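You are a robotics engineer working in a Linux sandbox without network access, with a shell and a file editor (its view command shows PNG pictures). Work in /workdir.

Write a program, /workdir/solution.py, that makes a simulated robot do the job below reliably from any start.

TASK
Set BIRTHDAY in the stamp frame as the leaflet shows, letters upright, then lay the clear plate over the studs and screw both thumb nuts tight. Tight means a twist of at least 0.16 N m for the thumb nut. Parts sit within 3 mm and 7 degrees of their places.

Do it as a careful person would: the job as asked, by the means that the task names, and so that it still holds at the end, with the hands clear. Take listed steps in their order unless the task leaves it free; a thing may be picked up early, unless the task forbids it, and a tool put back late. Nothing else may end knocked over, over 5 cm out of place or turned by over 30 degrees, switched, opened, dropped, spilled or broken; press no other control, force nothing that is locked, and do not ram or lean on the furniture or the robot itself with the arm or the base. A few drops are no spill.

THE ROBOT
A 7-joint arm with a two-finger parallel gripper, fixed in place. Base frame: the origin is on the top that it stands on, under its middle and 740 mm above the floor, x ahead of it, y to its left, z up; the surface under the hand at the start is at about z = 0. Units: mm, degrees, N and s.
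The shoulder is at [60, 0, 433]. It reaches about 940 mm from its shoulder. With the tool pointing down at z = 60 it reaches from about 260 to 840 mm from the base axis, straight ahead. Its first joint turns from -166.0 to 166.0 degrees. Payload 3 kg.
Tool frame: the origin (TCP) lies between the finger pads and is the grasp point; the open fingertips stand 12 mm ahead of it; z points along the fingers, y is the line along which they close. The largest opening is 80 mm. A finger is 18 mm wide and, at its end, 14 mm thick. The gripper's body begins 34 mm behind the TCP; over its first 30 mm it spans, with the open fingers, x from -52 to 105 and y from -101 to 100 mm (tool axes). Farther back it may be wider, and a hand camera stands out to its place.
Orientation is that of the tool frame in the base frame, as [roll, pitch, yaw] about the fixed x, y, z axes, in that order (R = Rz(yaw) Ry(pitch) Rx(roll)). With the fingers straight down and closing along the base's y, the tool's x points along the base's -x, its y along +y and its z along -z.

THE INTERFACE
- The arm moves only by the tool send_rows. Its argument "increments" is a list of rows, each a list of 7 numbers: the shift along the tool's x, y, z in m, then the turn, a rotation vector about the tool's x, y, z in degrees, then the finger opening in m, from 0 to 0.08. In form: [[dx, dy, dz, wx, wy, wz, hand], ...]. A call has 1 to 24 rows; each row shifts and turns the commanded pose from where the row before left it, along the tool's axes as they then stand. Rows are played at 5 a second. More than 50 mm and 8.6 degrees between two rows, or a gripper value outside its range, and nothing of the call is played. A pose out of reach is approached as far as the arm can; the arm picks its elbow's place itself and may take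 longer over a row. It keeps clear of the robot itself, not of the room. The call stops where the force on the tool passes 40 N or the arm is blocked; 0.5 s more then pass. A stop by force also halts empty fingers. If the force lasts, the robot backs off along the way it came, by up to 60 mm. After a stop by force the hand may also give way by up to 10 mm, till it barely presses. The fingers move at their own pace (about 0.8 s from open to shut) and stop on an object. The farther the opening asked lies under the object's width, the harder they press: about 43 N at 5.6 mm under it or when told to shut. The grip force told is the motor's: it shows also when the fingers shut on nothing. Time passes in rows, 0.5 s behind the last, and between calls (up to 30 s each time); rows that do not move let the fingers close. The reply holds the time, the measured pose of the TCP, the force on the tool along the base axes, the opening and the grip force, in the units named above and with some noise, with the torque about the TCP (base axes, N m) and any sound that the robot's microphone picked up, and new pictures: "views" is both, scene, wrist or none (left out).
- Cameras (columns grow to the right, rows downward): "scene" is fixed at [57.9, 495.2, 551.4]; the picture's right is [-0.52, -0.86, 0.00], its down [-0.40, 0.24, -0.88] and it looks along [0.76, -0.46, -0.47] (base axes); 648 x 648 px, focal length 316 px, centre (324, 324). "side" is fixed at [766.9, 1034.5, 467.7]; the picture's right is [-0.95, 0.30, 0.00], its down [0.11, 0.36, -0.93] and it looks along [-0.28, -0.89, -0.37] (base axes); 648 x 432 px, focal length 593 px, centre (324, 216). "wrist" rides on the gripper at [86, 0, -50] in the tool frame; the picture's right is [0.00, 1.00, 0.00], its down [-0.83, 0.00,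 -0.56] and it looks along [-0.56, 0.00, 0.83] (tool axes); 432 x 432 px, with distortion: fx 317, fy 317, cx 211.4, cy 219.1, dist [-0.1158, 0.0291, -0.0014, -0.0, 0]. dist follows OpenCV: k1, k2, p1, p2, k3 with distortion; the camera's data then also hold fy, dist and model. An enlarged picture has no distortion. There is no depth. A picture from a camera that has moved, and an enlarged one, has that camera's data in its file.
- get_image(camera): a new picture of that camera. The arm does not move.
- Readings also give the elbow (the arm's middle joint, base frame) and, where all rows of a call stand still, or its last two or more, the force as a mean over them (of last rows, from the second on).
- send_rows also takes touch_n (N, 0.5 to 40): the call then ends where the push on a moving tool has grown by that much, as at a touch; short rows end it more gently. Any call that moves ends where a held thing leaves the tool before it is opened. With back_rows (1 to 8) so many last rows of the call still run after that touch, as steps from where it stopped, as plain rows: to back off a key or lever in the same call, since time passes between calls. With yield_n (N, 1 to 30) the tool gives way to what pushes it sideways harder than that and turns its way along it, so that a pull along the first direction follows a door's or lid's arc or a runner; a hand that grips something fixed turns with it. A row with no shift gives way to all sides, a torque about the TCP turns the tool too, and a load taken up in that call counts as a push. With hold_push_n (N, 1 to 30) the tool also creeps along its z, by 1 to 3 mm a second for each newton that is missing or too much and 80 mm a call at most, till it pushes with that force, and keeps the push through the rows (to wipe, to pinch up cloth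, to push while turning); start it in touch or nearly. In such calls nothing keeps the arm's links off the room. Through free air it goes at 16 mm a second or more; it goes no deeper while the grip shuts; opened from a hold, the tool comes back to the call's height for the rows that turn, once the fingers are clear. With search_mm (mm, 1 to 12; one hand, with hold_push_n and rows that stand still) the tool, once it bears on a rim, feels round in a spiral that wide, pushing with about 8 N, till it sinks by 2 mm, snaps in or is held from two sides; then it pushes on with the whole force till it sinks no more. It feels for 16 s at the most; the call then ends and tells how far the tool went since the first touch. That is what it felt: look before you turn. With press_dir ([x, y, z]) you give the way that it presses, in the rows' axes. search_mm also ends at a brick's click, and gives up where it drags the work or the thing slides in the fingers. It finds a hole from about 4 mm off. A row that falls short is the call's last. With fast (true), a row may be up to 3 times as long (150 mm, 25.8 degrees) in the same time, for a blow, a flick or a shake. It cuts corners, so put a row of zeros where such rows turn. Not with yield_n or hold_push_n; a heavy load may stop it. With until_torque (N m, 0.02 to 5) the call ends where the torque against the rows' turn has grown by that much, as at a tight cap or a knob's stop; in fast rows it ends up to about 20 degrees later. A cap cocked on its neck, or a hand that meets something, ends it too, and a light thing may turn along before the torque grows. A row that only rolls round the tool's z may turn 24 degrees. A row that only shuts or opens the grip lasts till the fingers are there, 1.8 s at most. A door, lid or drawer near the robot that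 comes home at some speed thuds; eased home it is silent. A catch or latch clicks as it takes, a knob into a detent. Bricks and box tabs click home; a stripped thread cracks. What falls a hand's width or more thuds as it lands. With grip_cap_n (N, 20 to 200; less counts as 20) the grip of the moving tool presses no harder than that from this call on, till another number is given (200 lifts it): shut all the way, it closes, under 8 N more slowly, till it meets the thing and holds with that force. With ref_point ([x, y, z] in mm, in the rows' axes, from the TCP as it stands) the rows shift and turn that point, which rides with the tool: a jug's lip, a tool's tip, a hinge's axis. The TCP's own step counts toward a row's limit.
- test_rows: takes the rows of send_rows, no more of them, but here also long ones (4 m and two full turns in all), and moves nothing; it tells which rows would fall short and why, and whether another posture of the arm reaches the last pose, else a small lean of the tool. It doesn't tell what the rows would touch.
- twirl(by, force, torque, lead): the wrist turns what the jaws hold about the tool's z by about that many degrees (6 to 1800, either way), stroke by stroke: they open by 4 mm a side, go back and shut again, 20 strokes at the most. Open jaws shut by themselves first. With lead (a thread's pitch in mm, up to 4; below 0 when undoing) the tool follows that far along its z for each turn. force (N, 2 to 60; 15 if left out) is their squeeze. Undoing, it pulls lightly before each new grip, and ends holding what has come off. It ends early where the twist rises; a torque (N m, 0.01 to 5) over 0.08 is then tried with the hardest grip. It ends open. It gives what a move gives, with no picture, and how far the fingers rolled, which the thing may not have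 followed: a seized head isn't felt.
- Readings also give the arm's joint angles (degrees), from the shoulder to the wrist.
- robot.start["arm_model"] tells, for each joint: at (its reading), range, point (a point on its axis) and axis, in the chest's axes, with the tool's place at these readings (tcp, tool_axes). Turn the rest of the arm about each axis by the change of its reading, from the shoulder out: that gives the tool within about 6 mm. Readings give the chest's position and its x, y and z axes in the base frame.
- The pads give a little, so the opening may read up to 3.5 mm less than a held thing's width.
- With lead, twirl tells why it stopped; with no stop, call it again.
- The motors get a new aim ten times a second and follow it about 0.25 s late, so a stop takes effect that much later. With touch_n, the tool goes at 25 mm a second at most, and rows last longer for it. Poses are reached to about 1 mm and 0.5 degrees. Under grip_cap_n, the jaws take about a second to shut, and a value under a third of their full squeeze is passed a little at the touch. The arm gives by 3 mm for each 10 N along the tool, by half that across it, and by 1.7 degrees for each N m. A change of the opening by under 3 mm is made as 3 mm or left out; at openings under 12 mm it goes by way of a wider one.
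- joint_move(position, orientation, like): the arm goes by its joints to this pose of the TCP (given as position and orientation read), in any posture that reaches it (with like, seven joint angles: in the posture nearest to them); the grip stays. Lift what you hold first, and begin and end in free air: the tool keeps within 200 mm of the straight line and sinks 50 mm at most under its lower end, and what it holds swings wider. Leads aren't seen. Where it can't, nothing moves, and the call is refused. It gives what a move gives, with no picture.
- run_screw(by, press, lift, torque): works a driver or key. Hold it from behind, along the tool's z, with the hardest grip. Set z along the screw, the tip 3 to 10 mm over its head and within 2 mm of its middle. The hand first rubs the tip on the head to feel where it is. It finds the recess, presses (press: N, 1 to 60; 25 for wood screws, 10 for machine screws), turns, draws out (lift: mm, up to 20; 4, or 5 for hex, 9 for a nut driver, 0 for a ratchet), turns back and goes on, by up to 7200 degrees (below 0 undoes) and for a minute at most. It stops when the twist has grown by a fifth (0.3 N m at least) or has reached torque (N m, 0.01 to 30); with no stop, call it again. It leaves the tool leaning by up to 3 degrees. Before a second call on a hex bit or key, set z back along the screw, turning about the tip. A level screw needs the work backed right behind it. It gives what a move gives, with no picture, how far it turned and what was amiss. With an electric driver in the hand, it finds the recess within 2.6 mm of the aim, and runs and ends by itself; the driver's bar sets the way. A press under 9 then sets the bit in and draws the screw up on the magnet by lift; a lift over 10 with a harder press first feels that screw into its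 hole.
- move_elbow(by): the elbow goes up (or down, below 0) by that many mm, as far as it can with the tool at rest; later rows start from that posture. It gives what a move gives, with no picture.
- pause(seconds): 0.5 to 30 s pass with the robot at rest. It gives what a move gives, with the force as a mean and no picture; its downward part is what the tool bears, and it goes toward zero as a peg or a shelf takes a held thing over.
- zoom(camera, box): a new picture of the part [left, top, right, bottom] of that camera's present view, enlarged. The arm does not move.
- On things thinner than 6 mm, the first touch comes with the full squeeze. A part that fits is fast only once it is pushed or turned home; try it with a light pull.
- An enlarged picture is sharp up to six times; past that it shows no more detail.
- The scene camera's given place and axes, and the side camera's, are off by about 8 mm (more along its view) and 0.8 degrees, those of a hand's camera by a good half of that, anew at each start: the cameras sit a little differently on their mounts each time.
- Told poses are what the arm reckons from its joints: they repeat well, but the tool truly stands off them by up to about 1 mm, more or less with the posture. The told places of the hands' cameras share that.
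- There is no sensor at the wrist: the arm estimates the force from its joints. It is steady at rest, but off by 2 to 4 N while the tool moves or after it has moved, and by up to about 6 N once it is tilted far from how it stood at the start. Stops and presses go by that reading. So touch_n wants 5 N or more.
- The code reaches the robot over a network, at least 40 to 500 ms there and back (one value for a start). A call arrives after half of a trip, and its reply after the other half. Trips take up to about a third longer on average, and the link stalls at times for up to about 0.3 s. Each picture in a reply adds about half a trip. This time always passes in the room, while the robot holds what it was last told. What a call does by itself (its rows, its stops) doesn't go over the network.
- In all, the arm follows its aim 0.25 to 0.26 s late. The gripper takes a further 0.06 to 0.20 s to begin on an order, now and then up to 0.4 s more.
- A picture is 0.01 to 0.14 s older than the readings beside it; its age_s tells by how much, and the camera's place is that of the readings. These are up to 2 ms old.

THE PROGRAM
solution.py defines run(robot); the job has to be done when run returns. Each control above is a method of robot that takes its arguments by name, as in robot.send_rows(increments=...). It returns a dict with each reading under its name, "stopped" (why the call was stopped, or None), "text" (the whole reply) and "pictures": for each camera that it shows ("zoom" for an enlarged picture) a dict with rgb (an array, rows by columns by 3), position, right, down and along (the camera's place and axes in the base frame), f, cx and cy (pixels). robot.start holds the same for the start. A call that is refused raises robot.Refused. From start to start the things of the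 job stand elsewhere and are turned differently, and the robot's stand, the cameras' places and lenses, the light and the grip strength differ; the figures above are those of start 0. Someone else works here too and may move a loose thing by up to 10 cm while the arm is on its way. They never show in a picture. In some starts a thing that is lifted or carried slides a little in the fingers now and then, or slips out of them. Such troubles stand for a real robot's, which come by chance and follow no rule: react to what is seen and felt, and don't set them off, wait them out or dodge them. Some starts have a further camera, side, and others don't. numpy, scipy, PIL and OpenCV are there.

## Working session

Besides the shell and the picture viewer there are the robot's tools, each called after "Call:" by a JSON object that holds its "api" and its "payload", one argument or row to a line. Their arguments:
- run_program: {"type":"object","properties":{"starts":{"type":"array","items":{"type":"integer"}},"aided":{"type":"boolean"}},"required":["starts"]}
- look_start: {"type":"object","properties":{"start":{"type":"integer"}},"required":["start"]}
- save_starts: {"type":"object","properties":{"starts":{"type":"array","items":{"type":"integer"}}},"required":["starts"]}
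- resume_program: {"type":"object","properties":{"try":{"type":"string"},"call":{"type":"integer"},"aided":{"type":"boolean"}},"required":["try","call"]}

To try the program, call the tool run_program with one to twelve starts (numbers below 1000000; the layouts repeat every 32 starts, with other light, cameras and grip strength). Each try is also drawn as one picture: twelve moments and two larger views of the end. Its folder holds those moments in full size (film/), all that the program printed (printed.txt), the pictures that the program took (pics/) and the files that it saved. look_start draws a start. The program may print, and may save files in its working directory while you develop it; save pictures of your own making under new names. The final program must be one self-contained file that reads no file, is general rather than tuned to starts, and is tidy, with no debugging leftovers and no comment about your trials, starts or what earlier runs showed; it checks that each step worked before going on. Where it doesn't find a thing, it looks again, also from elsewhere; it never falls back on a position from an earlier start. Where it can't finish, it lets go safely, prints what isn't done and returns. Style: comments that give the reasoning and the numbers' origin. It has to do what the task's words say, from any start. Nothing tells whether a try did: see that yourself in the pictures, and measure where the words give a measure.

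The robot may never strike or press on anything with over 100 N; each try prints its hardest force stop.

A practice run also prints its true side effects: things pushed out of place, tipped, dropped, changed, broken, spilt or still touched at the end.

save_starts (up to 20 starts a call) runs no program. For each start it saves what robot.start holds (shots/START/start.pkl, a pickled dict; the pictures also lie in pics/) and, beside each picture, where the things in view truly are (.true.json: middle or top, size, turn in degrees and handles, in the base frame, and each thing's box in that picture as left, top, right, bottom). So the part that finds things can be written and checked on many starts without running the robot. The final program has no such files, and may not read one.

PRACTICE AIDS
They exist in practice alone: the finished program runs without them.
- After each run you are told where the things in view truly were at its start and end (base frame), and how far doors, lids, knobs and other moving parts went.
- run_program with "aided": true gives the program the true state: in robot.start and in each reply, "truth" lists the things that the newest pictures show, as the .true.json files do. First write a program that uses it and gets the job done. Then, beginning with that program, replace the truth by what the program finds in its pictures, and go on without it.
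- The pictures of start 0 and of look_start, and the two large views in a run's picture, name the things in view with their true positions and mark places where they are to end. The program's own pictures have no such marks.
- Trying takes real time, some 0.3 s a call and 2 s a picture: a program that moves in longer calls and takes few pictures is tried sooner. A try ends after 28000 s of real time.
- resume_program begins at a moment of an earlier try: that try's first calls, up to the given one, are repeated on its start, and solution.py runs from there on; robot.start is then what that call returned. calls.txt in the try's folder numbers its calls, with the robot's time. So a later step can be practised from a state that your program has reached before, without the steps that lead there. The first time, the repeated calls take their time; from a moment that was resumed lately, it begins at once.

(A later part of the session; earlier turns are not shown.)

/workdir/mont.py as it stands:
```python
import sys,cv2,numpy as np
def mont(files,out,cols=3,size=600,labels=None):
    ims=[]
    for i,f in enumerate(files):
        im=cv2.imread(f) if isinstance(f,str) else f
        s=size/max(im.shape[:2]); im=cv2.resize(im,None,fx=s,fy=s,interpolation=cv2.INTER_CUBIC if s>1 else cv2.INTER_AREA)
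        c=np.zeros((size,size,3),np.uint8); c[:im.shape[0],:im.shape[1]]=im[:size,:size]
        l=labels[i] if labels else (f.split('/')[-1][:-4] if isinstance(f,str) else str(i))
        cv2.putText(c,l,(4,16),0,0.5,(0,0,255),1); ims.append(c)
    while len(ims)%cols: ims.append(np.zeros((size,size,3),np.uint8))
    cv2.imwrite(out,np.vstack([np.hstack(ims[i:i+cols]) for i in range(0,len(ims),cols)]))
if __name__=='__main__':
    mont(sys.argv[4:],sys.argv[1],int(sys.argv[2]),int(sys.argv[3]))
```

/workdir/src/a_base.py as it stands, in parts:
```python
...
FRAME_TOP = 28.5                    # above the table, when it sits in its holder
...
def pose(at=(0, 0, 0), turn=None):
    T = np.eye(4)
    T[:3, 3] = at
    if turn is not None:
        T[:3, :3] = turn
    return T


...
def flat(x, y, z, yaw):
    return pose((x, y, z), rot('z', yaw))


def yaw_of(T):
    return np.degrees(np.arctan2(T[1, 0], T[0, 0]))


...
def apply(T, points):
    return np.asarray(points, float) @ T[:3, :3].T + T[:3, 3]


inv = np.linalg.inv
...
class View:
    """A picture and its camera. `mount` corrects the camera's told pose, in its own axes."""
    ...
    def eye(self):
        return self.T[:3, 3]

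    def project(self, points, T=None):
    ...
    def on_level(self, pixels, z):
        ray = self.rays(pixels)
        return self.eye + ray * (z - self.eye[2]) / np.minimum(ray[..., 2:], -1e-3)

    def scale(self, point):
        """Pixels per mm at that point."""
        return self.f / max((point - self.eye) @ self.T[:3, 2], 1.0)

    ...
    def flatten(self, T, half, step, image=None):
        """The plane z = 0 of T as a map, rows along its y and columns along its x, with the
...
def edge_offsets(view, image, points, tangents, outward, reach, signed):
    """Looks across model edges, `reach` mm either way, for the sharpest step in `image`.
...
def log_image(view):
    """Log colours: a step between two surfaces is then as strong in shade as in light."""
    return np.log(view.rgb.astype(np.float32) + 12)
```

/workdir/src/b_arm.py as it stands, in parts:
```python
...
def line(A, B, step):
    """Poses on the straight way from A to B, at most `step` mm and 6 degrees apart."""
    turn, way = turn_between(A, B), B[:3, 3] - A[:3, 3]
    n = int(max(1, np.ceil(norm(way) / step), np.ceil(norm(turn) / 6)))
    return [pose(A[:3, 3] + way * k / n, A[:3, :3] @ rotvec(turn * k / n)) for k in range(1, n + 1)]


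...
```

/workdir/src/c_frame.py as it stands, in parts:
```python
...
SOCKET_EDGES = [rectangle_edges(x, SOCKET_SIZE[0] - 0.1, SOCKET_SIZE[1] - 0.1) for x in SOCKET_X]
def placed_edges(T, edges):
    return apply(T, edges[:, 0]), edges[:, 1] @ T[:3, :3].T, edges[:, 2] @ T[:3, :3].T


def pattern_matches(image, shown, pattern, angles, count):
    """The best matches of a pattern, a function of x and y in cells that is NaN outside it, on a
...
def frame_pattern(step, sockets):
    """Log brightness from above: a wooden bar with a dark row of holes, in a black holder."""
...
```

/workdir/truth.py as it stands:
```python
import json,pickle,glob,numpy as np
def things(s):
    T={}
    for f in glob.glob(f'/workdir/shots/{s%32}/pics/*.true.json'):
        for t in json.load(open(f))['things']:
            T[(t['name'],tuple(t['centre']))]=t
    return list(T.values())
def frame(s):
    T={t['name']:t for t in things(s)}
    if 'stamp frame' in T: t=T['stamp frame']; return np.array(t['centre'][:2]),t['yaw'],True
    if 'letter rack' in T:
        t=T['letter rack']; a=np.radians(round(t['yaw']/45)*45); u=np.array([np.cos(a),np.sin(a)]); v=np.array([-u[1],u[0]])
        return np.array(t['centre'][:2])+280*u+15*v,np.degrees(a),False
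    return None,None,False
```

View /workdir/start0/pics/000_scene.png

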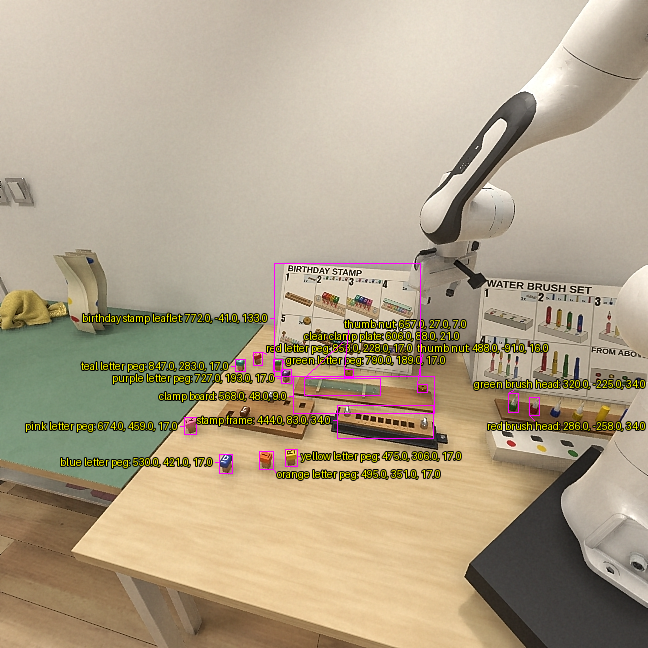

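```bash
cd /workdir && python3 mont.py pics/a.jpg 4 432 runs/010_start18/pics/0{03,06,08,12,15,17,20}_wrist.png runs/010_start18/pics/000_scene.png && python3 - <<'E'
import truth,numpy as np,pickle
for s in range(32):
    c,y,k=truth.frame(s)
    st=pickle.load(open(f'shots/{s}/start.pkl','rb'))
    p=np.array(st['position'])
    print(s,np.round(c),y,k,'r',int(np.hypot(*c)),'az',int(np.degrees(np.arctan2(c[1],c[0]))),'hand',p,'d',int(np.hypot(*(c-p[:2]))),list(st['pictures']))
E
```

```text
0 [444.  83.] -135.0 True r 451 az 10 hand [ 537.5 -156.8  251.5] d 257 ['scene', 'wrist', 'side']
1 [373.  83.] -135.0 True r 382 az 12 hand [547.   32.8 312.8] d 181 ['scene', 'wrist', 'side']
2 [205. 323.] -90.0 True r 382 az 57 hand [448.1 335.4 334.2] d 243 ['scene', 'wrist', 'side']
3 [546. 483.] 45.0 False r 728 az 41 hand [239.9 496.8 312.8] d 306 ['scene', 'wrist', 'side']
4 [475. 483.] 45.0 True r 677 az 45 hand [284.9 435.5 305.5] d 195 ['scene', 'wrist', 'side']AttributeError: 'NoneType' object has no attribute 'rint'

The above exception was the direct cause of the following exception:

Traceback (most recent call last):
  File "<stdin>", line 6, in <module>
TypeError: loop of ufunc does not support argument 0 of type NoneType which has no callable rint method
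```

View /workdir/pics/a.jpg

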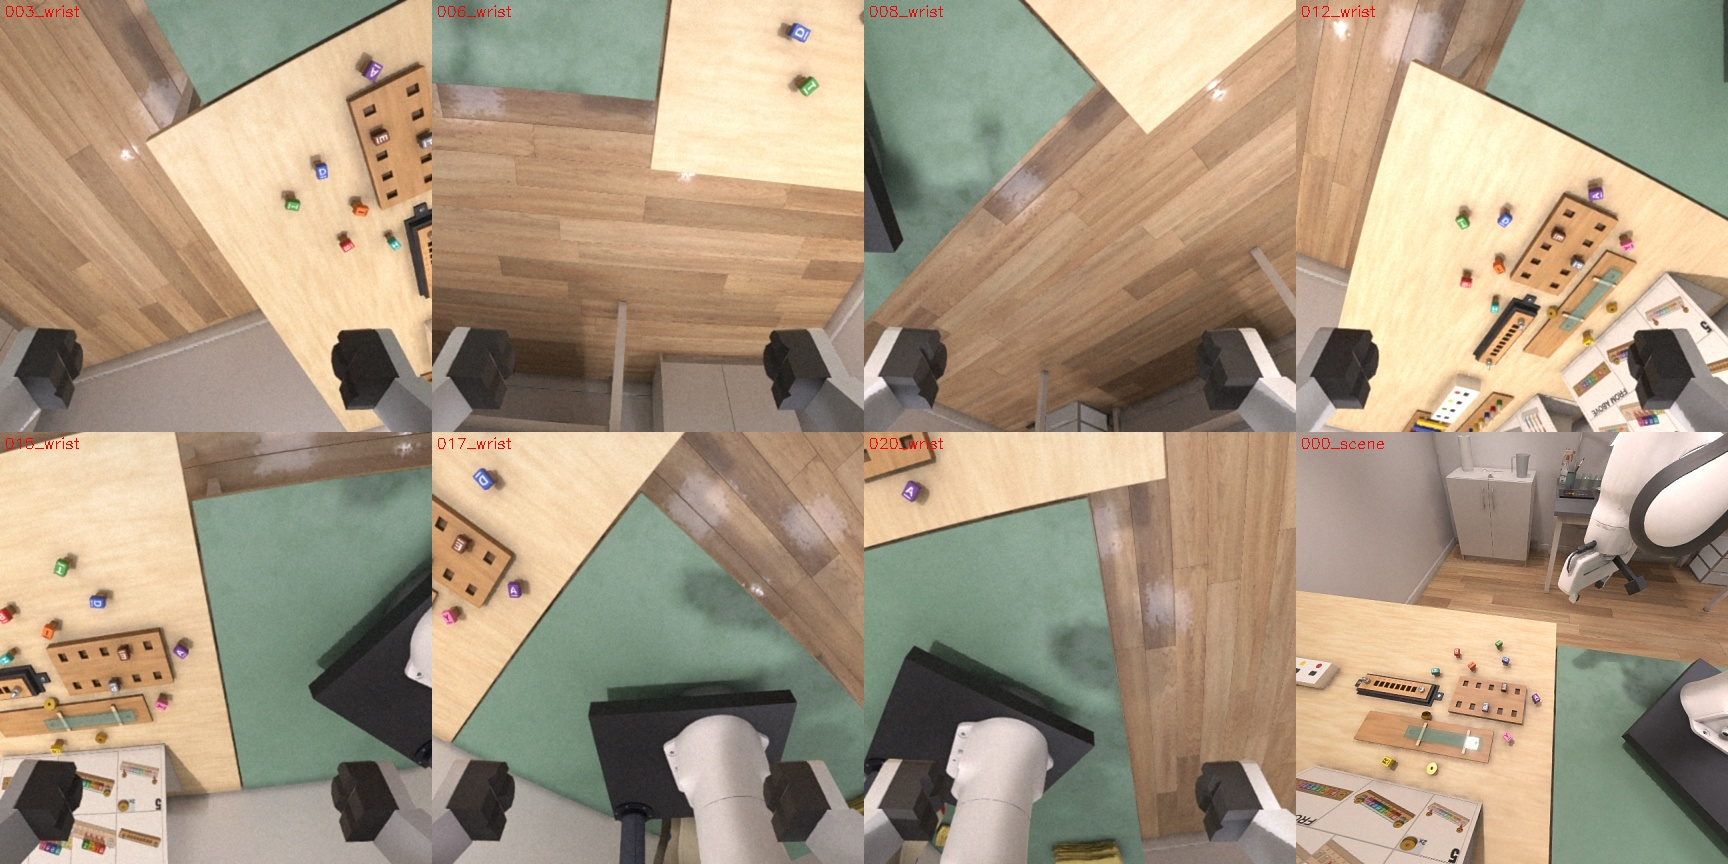

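```bash
cd /workdir && cat > dv.py <<'E'
# offline loader: builds the library parts as a module
import glob,pickle,numpy as np,cv2
_src=''.join(open(f).read() for f in sorted(glob.glob('/workdir/src/[a-m]_*.py')))
exec(compile(_src,'libsrc','exec'))
open('/tmp/libsrc.py','w').write(_src)
import truth
np.set_printoptions(precision=2,suppress=True,linewidth=170)
def dbg(*a): print(*a)
def keep(*a): pass
def unplain(d):
    v=View.__new__(View); v.__dict__.update(d); return v
def load(f): return pickle.load(open(f,'rb'))
def save(f,img):
    if img.ndim==2: img=np.dstack([img]*3)
    cv2.imwrite(f,np.clip(img,0,255).astype(np.uint8)[...,::-1])
E
cat > /tmp/t.py <<'E'
import sys; sys.path.insert(0,'/workdir')
from dv import *
L=[unplain(d) for d in load('runs/010_start18/look.pkl')]
c,y,_=truth.frame(18); print(c,y)
ims=[]
for i,v in enumerate(L):
    level=pose((431,104,FRAME_TOP-3))
    image,shown=v.flatten(level,(700,700),3,log_image(v)[...,0])
    m=pattern_matches(image,shown,frame_pattern(3,False),range(0,180,6),3)
    print(i,[(round(float(s),2),431+(a-233)*3,104+(b-233)*3,an) for s,a,b,an in m])
    if i==3:
        im,sh=v.flatten(flat(*c,25,y),(200,120),0.5); save('pics/a.png',im)
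E
python3 /tmp/t.py
```

```text
[616.38 624.6 ] 45.0
0 [(0.41, np.int64(389), np.int64(134), np.float64(132.0)), (0.36, np.int64(299), np.int64(227), np.float64(132.0)), (0.35, np.int64(986), np.int64(422), np.float64(42.0))]
1 [(0.34, np.int64(803), np.int64(-481), np.float64(120.0)), (0.33, np.int64(947), np.int64(-565), np.float64(0.0)), (0.32, np.int64(434), np.int64(86), np.float64(132.0))]
2 [(0.42, np.int64(101), np.int64(-82), np.float64(72.0)), (0.42, np.int64(527), np.int64(-565), np.float64(0.0)), (0.37, np.int64(437), np.int64(83), np.float64(132.0))]
3 [(0.42, np.int64(164), np.int64(203), np.float64(90.0)), (0.41, np.int64(371), np.int64(50), np.float64(162.0)), (0.39, np.int64(836), np.int64(272), np.float64(42.0))]
4 [(0.38, np.int64(374), np.int64(152), np.float64(132.0)), (0.37, np.int64(74), np.int64(455), np.float64(132.0)), (0.37, np.int64(107), np.int64(695), np.float64(120.0))]
5 [(0.44, np.int64(95), np.int64(59), np.float64(90.0)), (0.41, np.int64(425), np.int64(98), np.float64(132.0)), (0.38, np.int64(-154), np.int64(212), np.float64(0.0))]
6 [(0.43, np.int64(95), np.int64(62), np.float64(90.0)), (0.43, np.int64(-235), np.int64(-448), np.float64(90.0)), (0.39, np.int64(407), np.int64(119), np.float64(132.0))]
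```

View /workdir/pics/a.png

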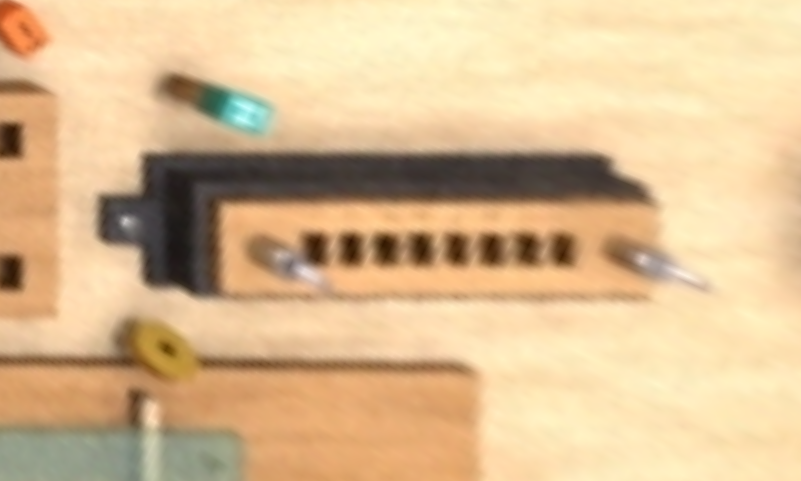

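```bash
cd /workdir && cat > /tmp/t.py <<'E'
import sys,time; sys.path.insert(0,'/workdir')
from dv import *
def cands(view,n=3):
    step=2.0
    level=pose((0,0,FRAME_TOP))
    image,shown=view.flatten(level,(1000,1000),step,log_image(view)[...,0])
    g=np.arange(-500,501)*step
    X,Y=np.meshgrid(g,g)
    d=np.sqrt((X-view.eye[0])**2+(Y-view.eye[1])**2+view.eye[2]**2)
    shown&=(np.hypot(X,Y)<1000)&(np.hypot(X,Y)>200)&(d<view.f*4)
    if shown.sum()<2000: return []
    x,y,w,h=cv2.boundingRect(shown.astype(np.uint8))
    m=pattern_matches(image[y:y+h,x:x+w],shown[y:y+h,x:x+w],frame_pattern(step,True),np.arange(0,180,4.0),n)
    return [(round(float(s),2),int(g[x+a]),int(g[y+b]),int(an)) for s,a,b,an in m]
L=[unplain(d) for d in load('runs/010_start18/look.pkl')]
for i,v in enumerate(L):
    t=time.time(); print(i,cands(v),round(time.time()-t,1))
for s in range(32):
    st=load(f'shots/{s}/start.pkl'); c,y,_=truth.frame(s)
    out=[]
    for k,p in st['pictures'].items():
        m=cands(View(p))
        hit=[(i,a[0]) for i,a in enumerate(m) if c is not None and np.hypot(a[1]-c[0],a[2]-c[1])<50]
        out.append((k,hit[:1],m[0][0] if m else None))
    print(s,out)
E
python3 /tmp/t.py
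```

```text
0 [(0.67, 662, 620, 44), (0.56, 350, 336, 136), (0.54, 594, 552, 44)] 1.0
1 [(0.54, 944, -300, 72), (0.47, 490, -554, 116), (0.46, 850, -508, 60)] 1.7
2 [(0.51, -32, -350, 68), (0.43, 340, -930, 20), (0.42, 74, -908, 144)] 1.9
3 [(0.78, 624, 636, 44), (0.61, 600, 76, 44), (0.58, 658, 134, 44)] 1.6
4 [(0.63, 82, 956, 8), (0.53, 494, 390, 44), (0.52, 660, 138, 44)] 1.8
5 [(0.52, -592, 78, 0), (0.51, -240, 338, 44), (0.49, -158, -386, 20)] 1.7
6 [(0.56, -316, -464, 136), (0.44, -324, -586, 48), (0.44, 416, 146, 136)] 1.8
0 [('scene', [(0, 0.84)], 0.84), ('wrist', [], 0.61), ('side', [(0, 0.81)], 0.81)]
1 [('scene', [(0, 0.86)], 0.86), ('wrist', [], 0.62), ('side', [(0, 0.81)], 0.81)]
2 [('scene', [(0, 0.84)], 0.84), ('wrist', [], 0.65), ('side', [(0, 0.76)], 0.76)]
3 [('scene', [], 0.61), ('wrist', [(0, 0.82)], 0.82), ('side', [(0, 0.87)], 0.87)]
4 [('scene', [], 0.68), ('wrist', [(0, 0.85)], 0.85), ('side', [(0, 0.73)], 0.73)]
5 [('scene', [], 0.81), ('wrist', [], 0.64), ('side', [], 0.76)]
6 [('scene', [(0, 0.82)], 0.82), ('wrist', [], 0.56), ('side', [(0, 0.8)], 0.8)]
7 [('scene', [(0, 0.69)], 0.69), ('wrist', [(0, 0.8)], 0.8), ('side', [(0, 0.78)], 0.78)]
8 [('scene', [], 0.59), ('wrist', [], 0.41), ('side', [(0, 0.76)], 0.76)]
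9 [('scene', [(0, 0.84)], 0.84), ('wrist', [(0, 0.79)], 0.79), ('side', [(0, 0.67)], 0.67)]
10 [('scene', [(0, 0.88)], 0.88), ('wrist', [(0, 0.68)], 0.68), ('side', [(0, 0.88)], 0.88)]
11 [('scene', [], 0.65), ('wrist', [(0, 0.75)], 0.75), ('side', [(0, 0.87)], 0.87)]
12 [('scene', [(0, 0.85)], 0.85), ('wrist', [(0, 0.85)], 0.85), ('side', [(0, 0.78)], 0.78)]
13 [('scene', [], 0.49), ('wrist', [], 0.49), ('side', [(0, 0.9)], 0.9)]
14 [('scene', [(0, 0.68)], 0.68), ('wrist', [(0, 0.74)], 0.74), ('side', [(0, 0.86)], 0.86)]
15 [('scene', [], 0.59), ('wrist', [], 0.55), ('side', [(0, 0.82)], 0.82)]
16 [('scene', [(0, 0.82)], 0.82), ('wrist', [(0, 0.67)], 0.67), ('side', [(0, 0.64)], 0.64)]
17 [('scene', [(0, 0.76)], 0.76), ('wrist', [(0, 0.77)], 0.77), ('side', [(0, 0.85)], 0.85)]
18 [('scene', [(0, 0.91)], 0.91), ('wrist', [], 0.54), ('side', [(0, 0.8)], 0.8)]
19 [('scene', [], 0.65), ('wrist', [], 0.53), ('side', [(0, 0.84)], 0.84)]
20 [('scene', [], 0.83), ('wrist', [], 0.85), ('side', [], 0.77)]
21 [('scene', [], 0.86), ('wrist', [], 0.67), ('side', [], 0.75)]
22 [('scene', [(0, 0.73)], 0.73), ('wrist', [], 0.6), ('side', [(0, 0.77)], 0.77)]
23 [('scene', [], 0.54), ('wrist', [], 0.64), ('side', [(0, 0.84)], 0.84)]
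24 [('scene', [(0, 0.84)], 0.84), ('wrist', [(0, 0.65)], 0.65), ('side', [(0, 0.68)], 0.68)]
25 [('scene', [], 0.57), ('wrist', [(0, 0.75)], 0.75), ('side', [(0, 0.82)], 0.82)]
26 [('scene', [(0, 0.85)], 0.85), ('wrist', [(1, 0.56)], 0.59), ('side', [(0, 0.7)], 0.7)]
27 [('scene', [(0, 0.85)], 0.85), ('wrist', [], 0.6), ('side', [(0, 0.78)], 0.78)]
28 [('scene', [], 0.61), ('wrist', [], 0.64), ('side', [(0, 0.83)], 0.83)]
29 [('scene', [], 0.62), ('wrist', [(0, 0.84)], 0.84), ('side', [(0, 0.85)], 0.85)]
30 [('scene', [(0, 0.81)], 0.81), ('wrist', [], 0.64), ('side', [(0, 0.81)], 0.81)]
31 [('scene', [(0, 0.87)], 0.87), ('wrist', [(0, 0.66)], 0.66), ('side', [(0, 0.79)], 0.79)]
```

```bash
cd /workdir && cat > /tmp/t.py <<'E'
import sys,time; sys.path.insert(0,'/workdir')
from dv import *
views,frame,mount=load('runs/010_start12/calib.pkl')
edges=np.vstack(SOCKET_EDGES)
for d,m in views:
    v=unplain(d); img=np.ascontiguousarray(log_image(v)[...,0]); g=frame
    for reach in (1.5,0.8,0.5):
        ok,found,normal,st=edge_offsets(v,img,*placed_edges(g,edges),reach,True); ok&=st>0.03
        f=lambda x:((v.project(apply(g@flat(x[0],x[1],0,x[2]),edges[ok,0]))-found[ok])*normal[ok]).sum(1)
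        r=least_squares(f,np.zeros(3),loss='cauchy'); g=g@flat(r.x[0],r.x[1],0,r.x[2])
    d=inv(frame)@g
    print(apply(inv(frame),v.eye),d[:2,3],round(yaw_of(d),2),'res mm',np.median(abs(r.fun))/v.scale(g[:3,3]),ok.sum())
L=[unplain(d) for d in load('runs/010_start18/look.pkl')]
ims=[]
for i in (5,6):
    im,sh=L[i].flatten(pose((0,0,100)),(350,350),1.0); im=im*sh[...,None]
    for k in range(-300,301,100):
        cv2.line(im,(k+350,0),(k+350,700),(255,0,0),1); cv2.line(im,(0,k+350),(700,k+350),(255,0,0),1)
    ims.append(im)
save('pics/a.png',np.hstack(ims))
E
python3 /tmp/t.py
```

```text
[-81.72 -61.97 204.28] [-0.03 -1.08] -0.2 res mm 0.27473597925642657 224
[ 34.96 -55.71 212.44] [-0.29 -0.02] 0.18 res mm 0.31044718409044303 224
[ 57.08 -84.46 184.68] [0.1  0.06] -0.08 res mm 0.27755745717000363 224
[ 74.08  55.3  204.78] [-0.15  0.22] -0.11 res mm 0.16546558964721408 224
[-51.64  60.68 220.79] [ 0.23 -0.01] 0.03 res mm 0.22344930402753385 224
[-83.05 101.45 184.47] [0.2  0.27] -0.05 res mm 0.1823848544881149 224
```

View /workdir/pics/a.png

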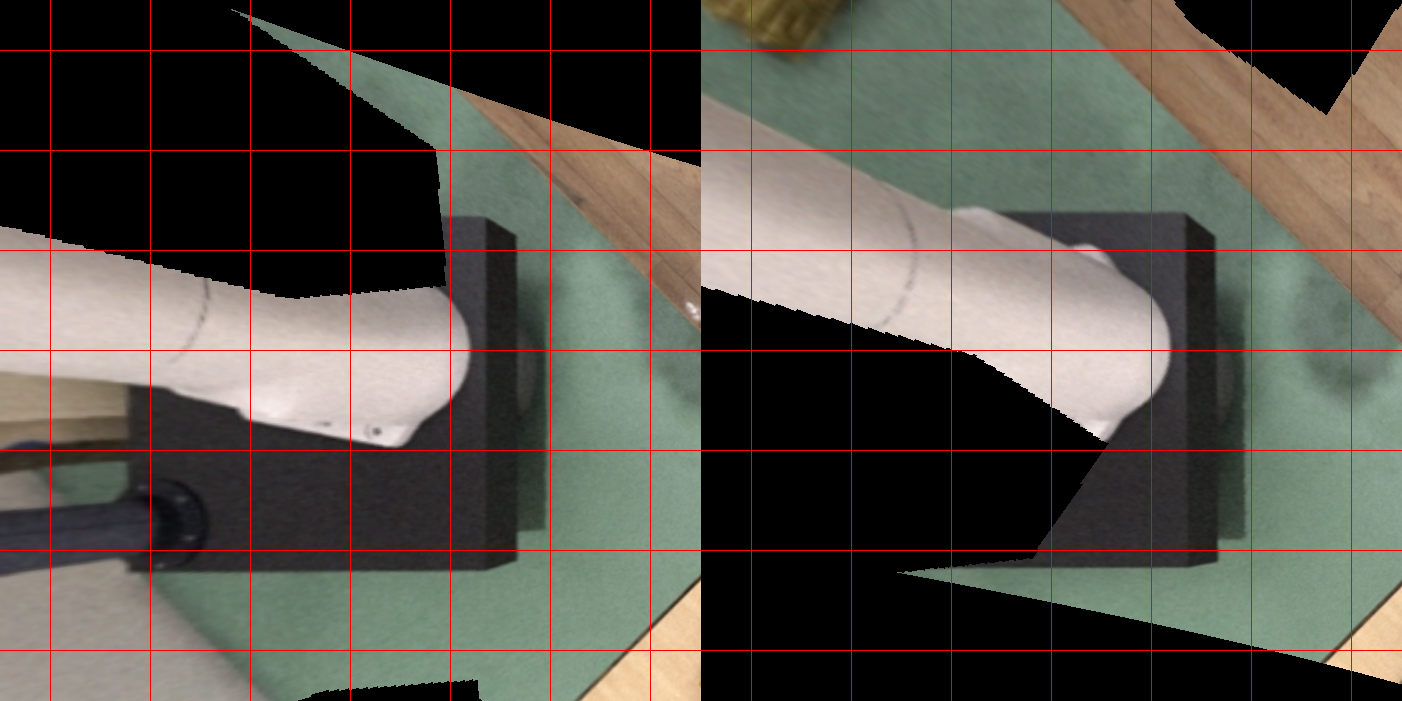

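```bash
cd /workdir && cat > /tmp/t.py <<'E'
import sys,time; sys.path.insert(0,'/workdir')
from dv import *
views,frame,mount=load('runs/010_start12/calib.pkl')
edges=np.vstack(SOCKET_EDGES); ims=[]
for d,m in views[:4]:
    v=unplain(d); img=np.ascontiguousarray(log_image(v)[...,0]); g=frame
    im,_=v.flatten(g,(35,22),0.1)
    ok,found,normal,st=edge_offsets(v,img,*placed_edges(g,edges),1.5,True)
    P=apply(inv(g),v.on_level(found,g[2,3]))
    for p in P: cv2.circle(im,(int(p[0]*10+350),int(p[1]*10+220)),1,(0,255,0),-1)
    for p in edges[:,0]: cv2.circle(im,(int(p[0]*10+350),int(p[1]*10+220)),1,(255,0,0),-1)
    ims.append(im)
save('pics/a.png',np.vstack([np.hstack(ims[:2]),np.hstack(ims[2:])]))
for s in range(32):
    st=load(f'shots/{s}/start.pkl'); print(s,np.round(st['pictures']['scene']['position']),np.round(st['pictures']['side']['position']),end=' | ')
E
python3 /tmp/t.py; python3 mont.py pics/b.jpg 3 520 shots/{2,3,12,18,21,26}/pics/000_side.png
```

```text
0 [ 58. 495. 551.] [ 767. 1034.  468.] | 1 [225. 494. 549.] [651. 927. 482.] | 2 [ 55. 501. 707.] [-512. 1427.  478.] | 3 [ 399. -492.  709.] [1248.  455.  482.] | 4 [ 397. -492.  550.] [ 306. -579.  383.] | 5 [  55. -494.  710.] [ 675. 1010.  432.] | 6 [ 56. 496. 549.] [1130.  872.  307.] | 7 [ 225. -492.  711.] [ 690. 1006.  458.] | 8 [ 226. -643.  711.] [ 308. -507.  447.] | 9 [395. 500. 707.] [-491. 1433.  416.] | 10 [401. 645. 547.] [1293.  475.  462.] | 11 [ 223. -643.  709.] [1178. -292.  489.] | 12 [ 397. -645.  708.] [ 921. -705.  334.] | 13 [ 220. -490.  713.] [1123.  892.  528.] | 14 [ 223. -490.  554.] [1333.  485.  413.] | 15 [ 396. -642.  711.] [1025.  939.  356.] | 16 [225. 496. 708.] [ 968. 1001.  317.] | 17 [ 404. -491.  552.] [1339. -297.  474.] | 18 [225. 496. 548.] [1337.  566.  319.]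 | 19 [  54. -493.  549.] [1337. -266.  436.] | 20 [394. 646. 548.] [-209. 1289.  443.] | 21 [226. 646. 709.] [ 746. 1144.  447.] | 22 [220. 644. 548.] [-225. 1120.  480.] | 23 [ 404. -644.  708.] [1277. -514.  378.] | 24 [ 55. 495. 709.] [ 940. 1333.  410.] | 25 [ 397. -493.  709.] [1639.  332.  610.] | 26 [ 55. 498. 548.] [-158. 1211.  380.] | 27 [396. 647. 547.] [-330. 1085.  466.] | 28 [ 224. -494.  708.] [1319. -439.  400.] | 29 [ 397. -492.  711.] [1325.  728.  440.] | 30 [ 54. 646. 548.] [-391. 1106.  454.] | 31 [394. 499. 548.] [-190. 1134.  505.] | 
```

View /workdir/pics/a.png

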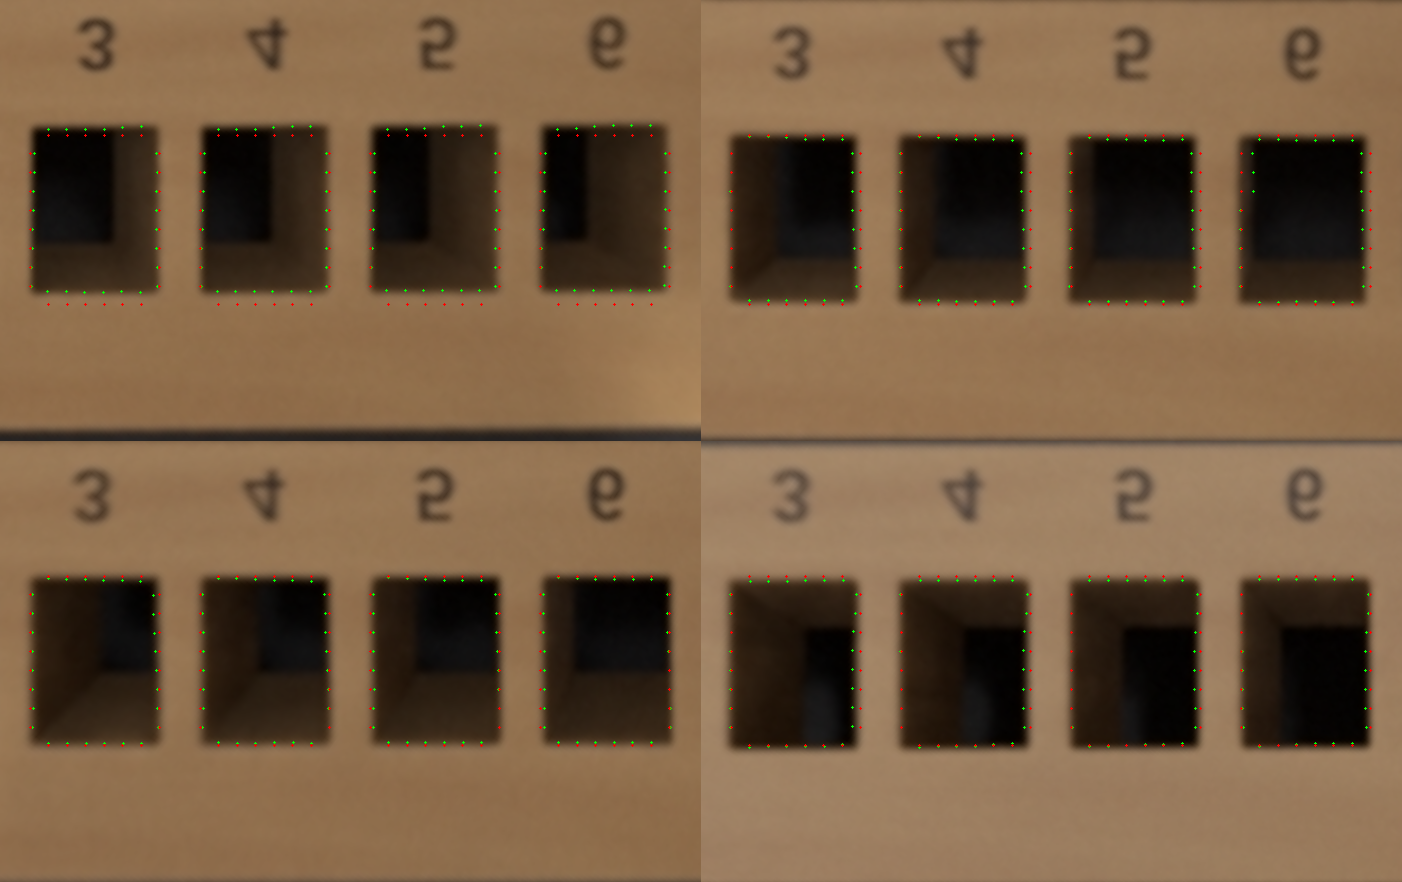

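View /workdir/pics/b.jpg

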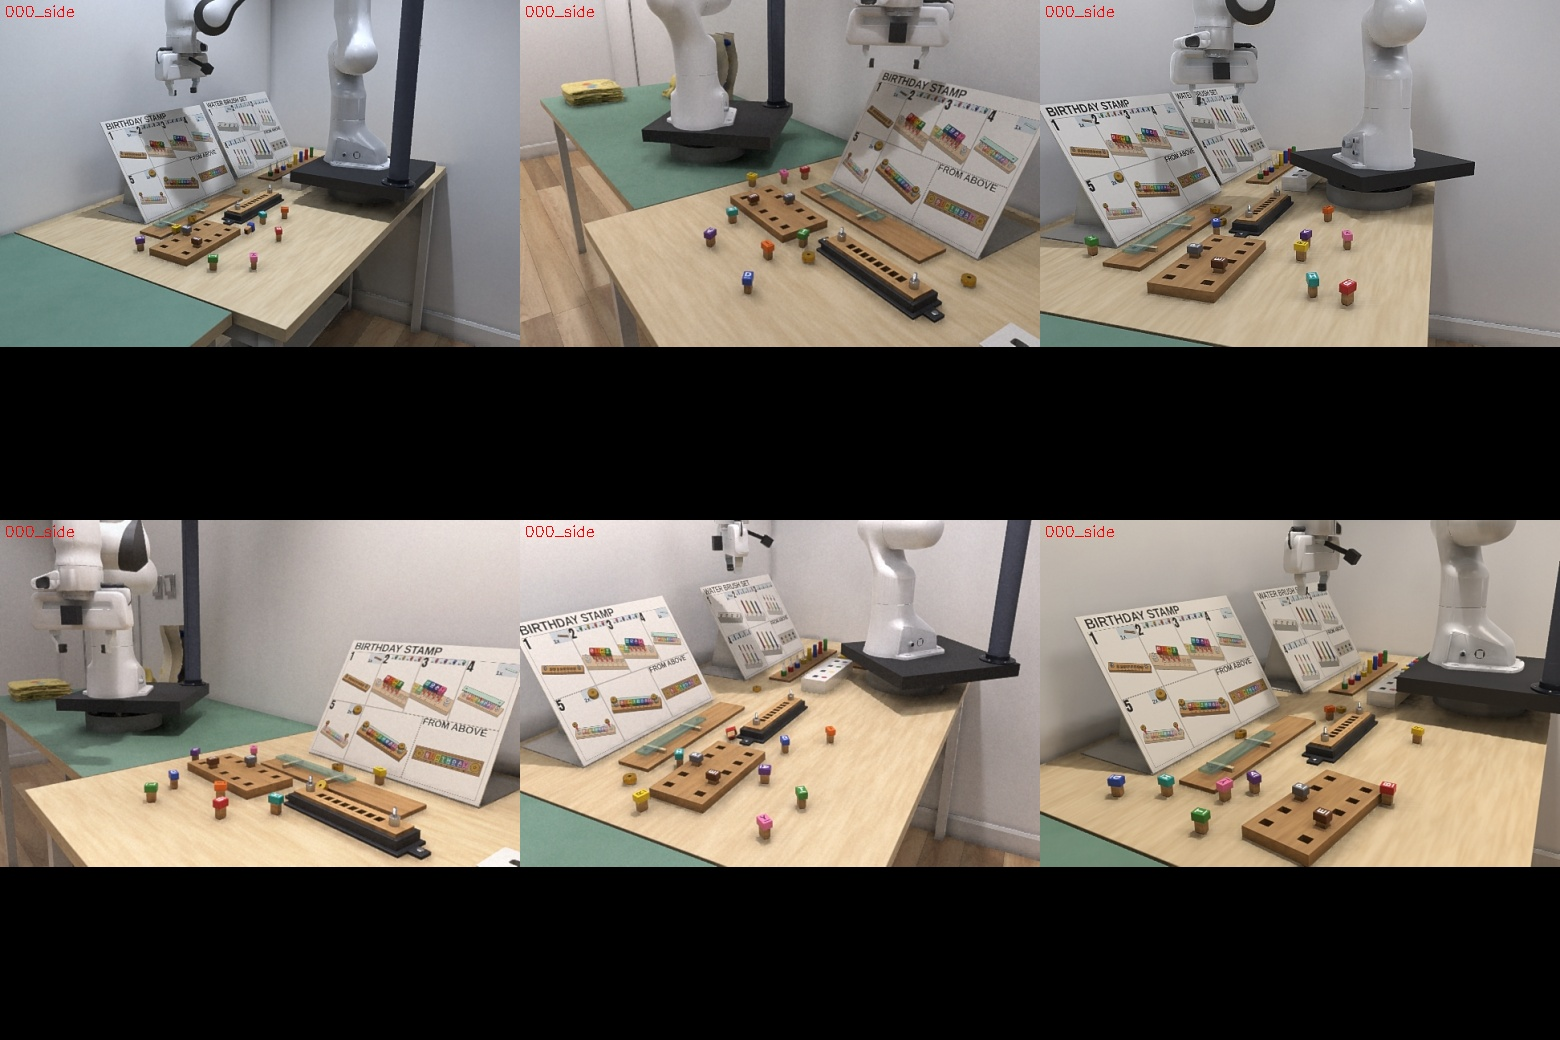

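```bash
cd /workdir && ls runs/010_start12/film | head -20; python3 mont.py pics/b.jpg 3 520 runs/010_start12/film/* 2>&1 | tail -1; python3 mont.py pics/a.jpg 4 400 shots/{2,9,22,26,27,30,31,20}/pics/000_scene.png
```

```text
00_0s.png
01_12s.png
02_29s.png
03_34s.png
04_45s.png
05_57s.png
06_69s.png
07_80s.png
08_94s.png
09_99s.png
10_116s.png
11_124s.png
```

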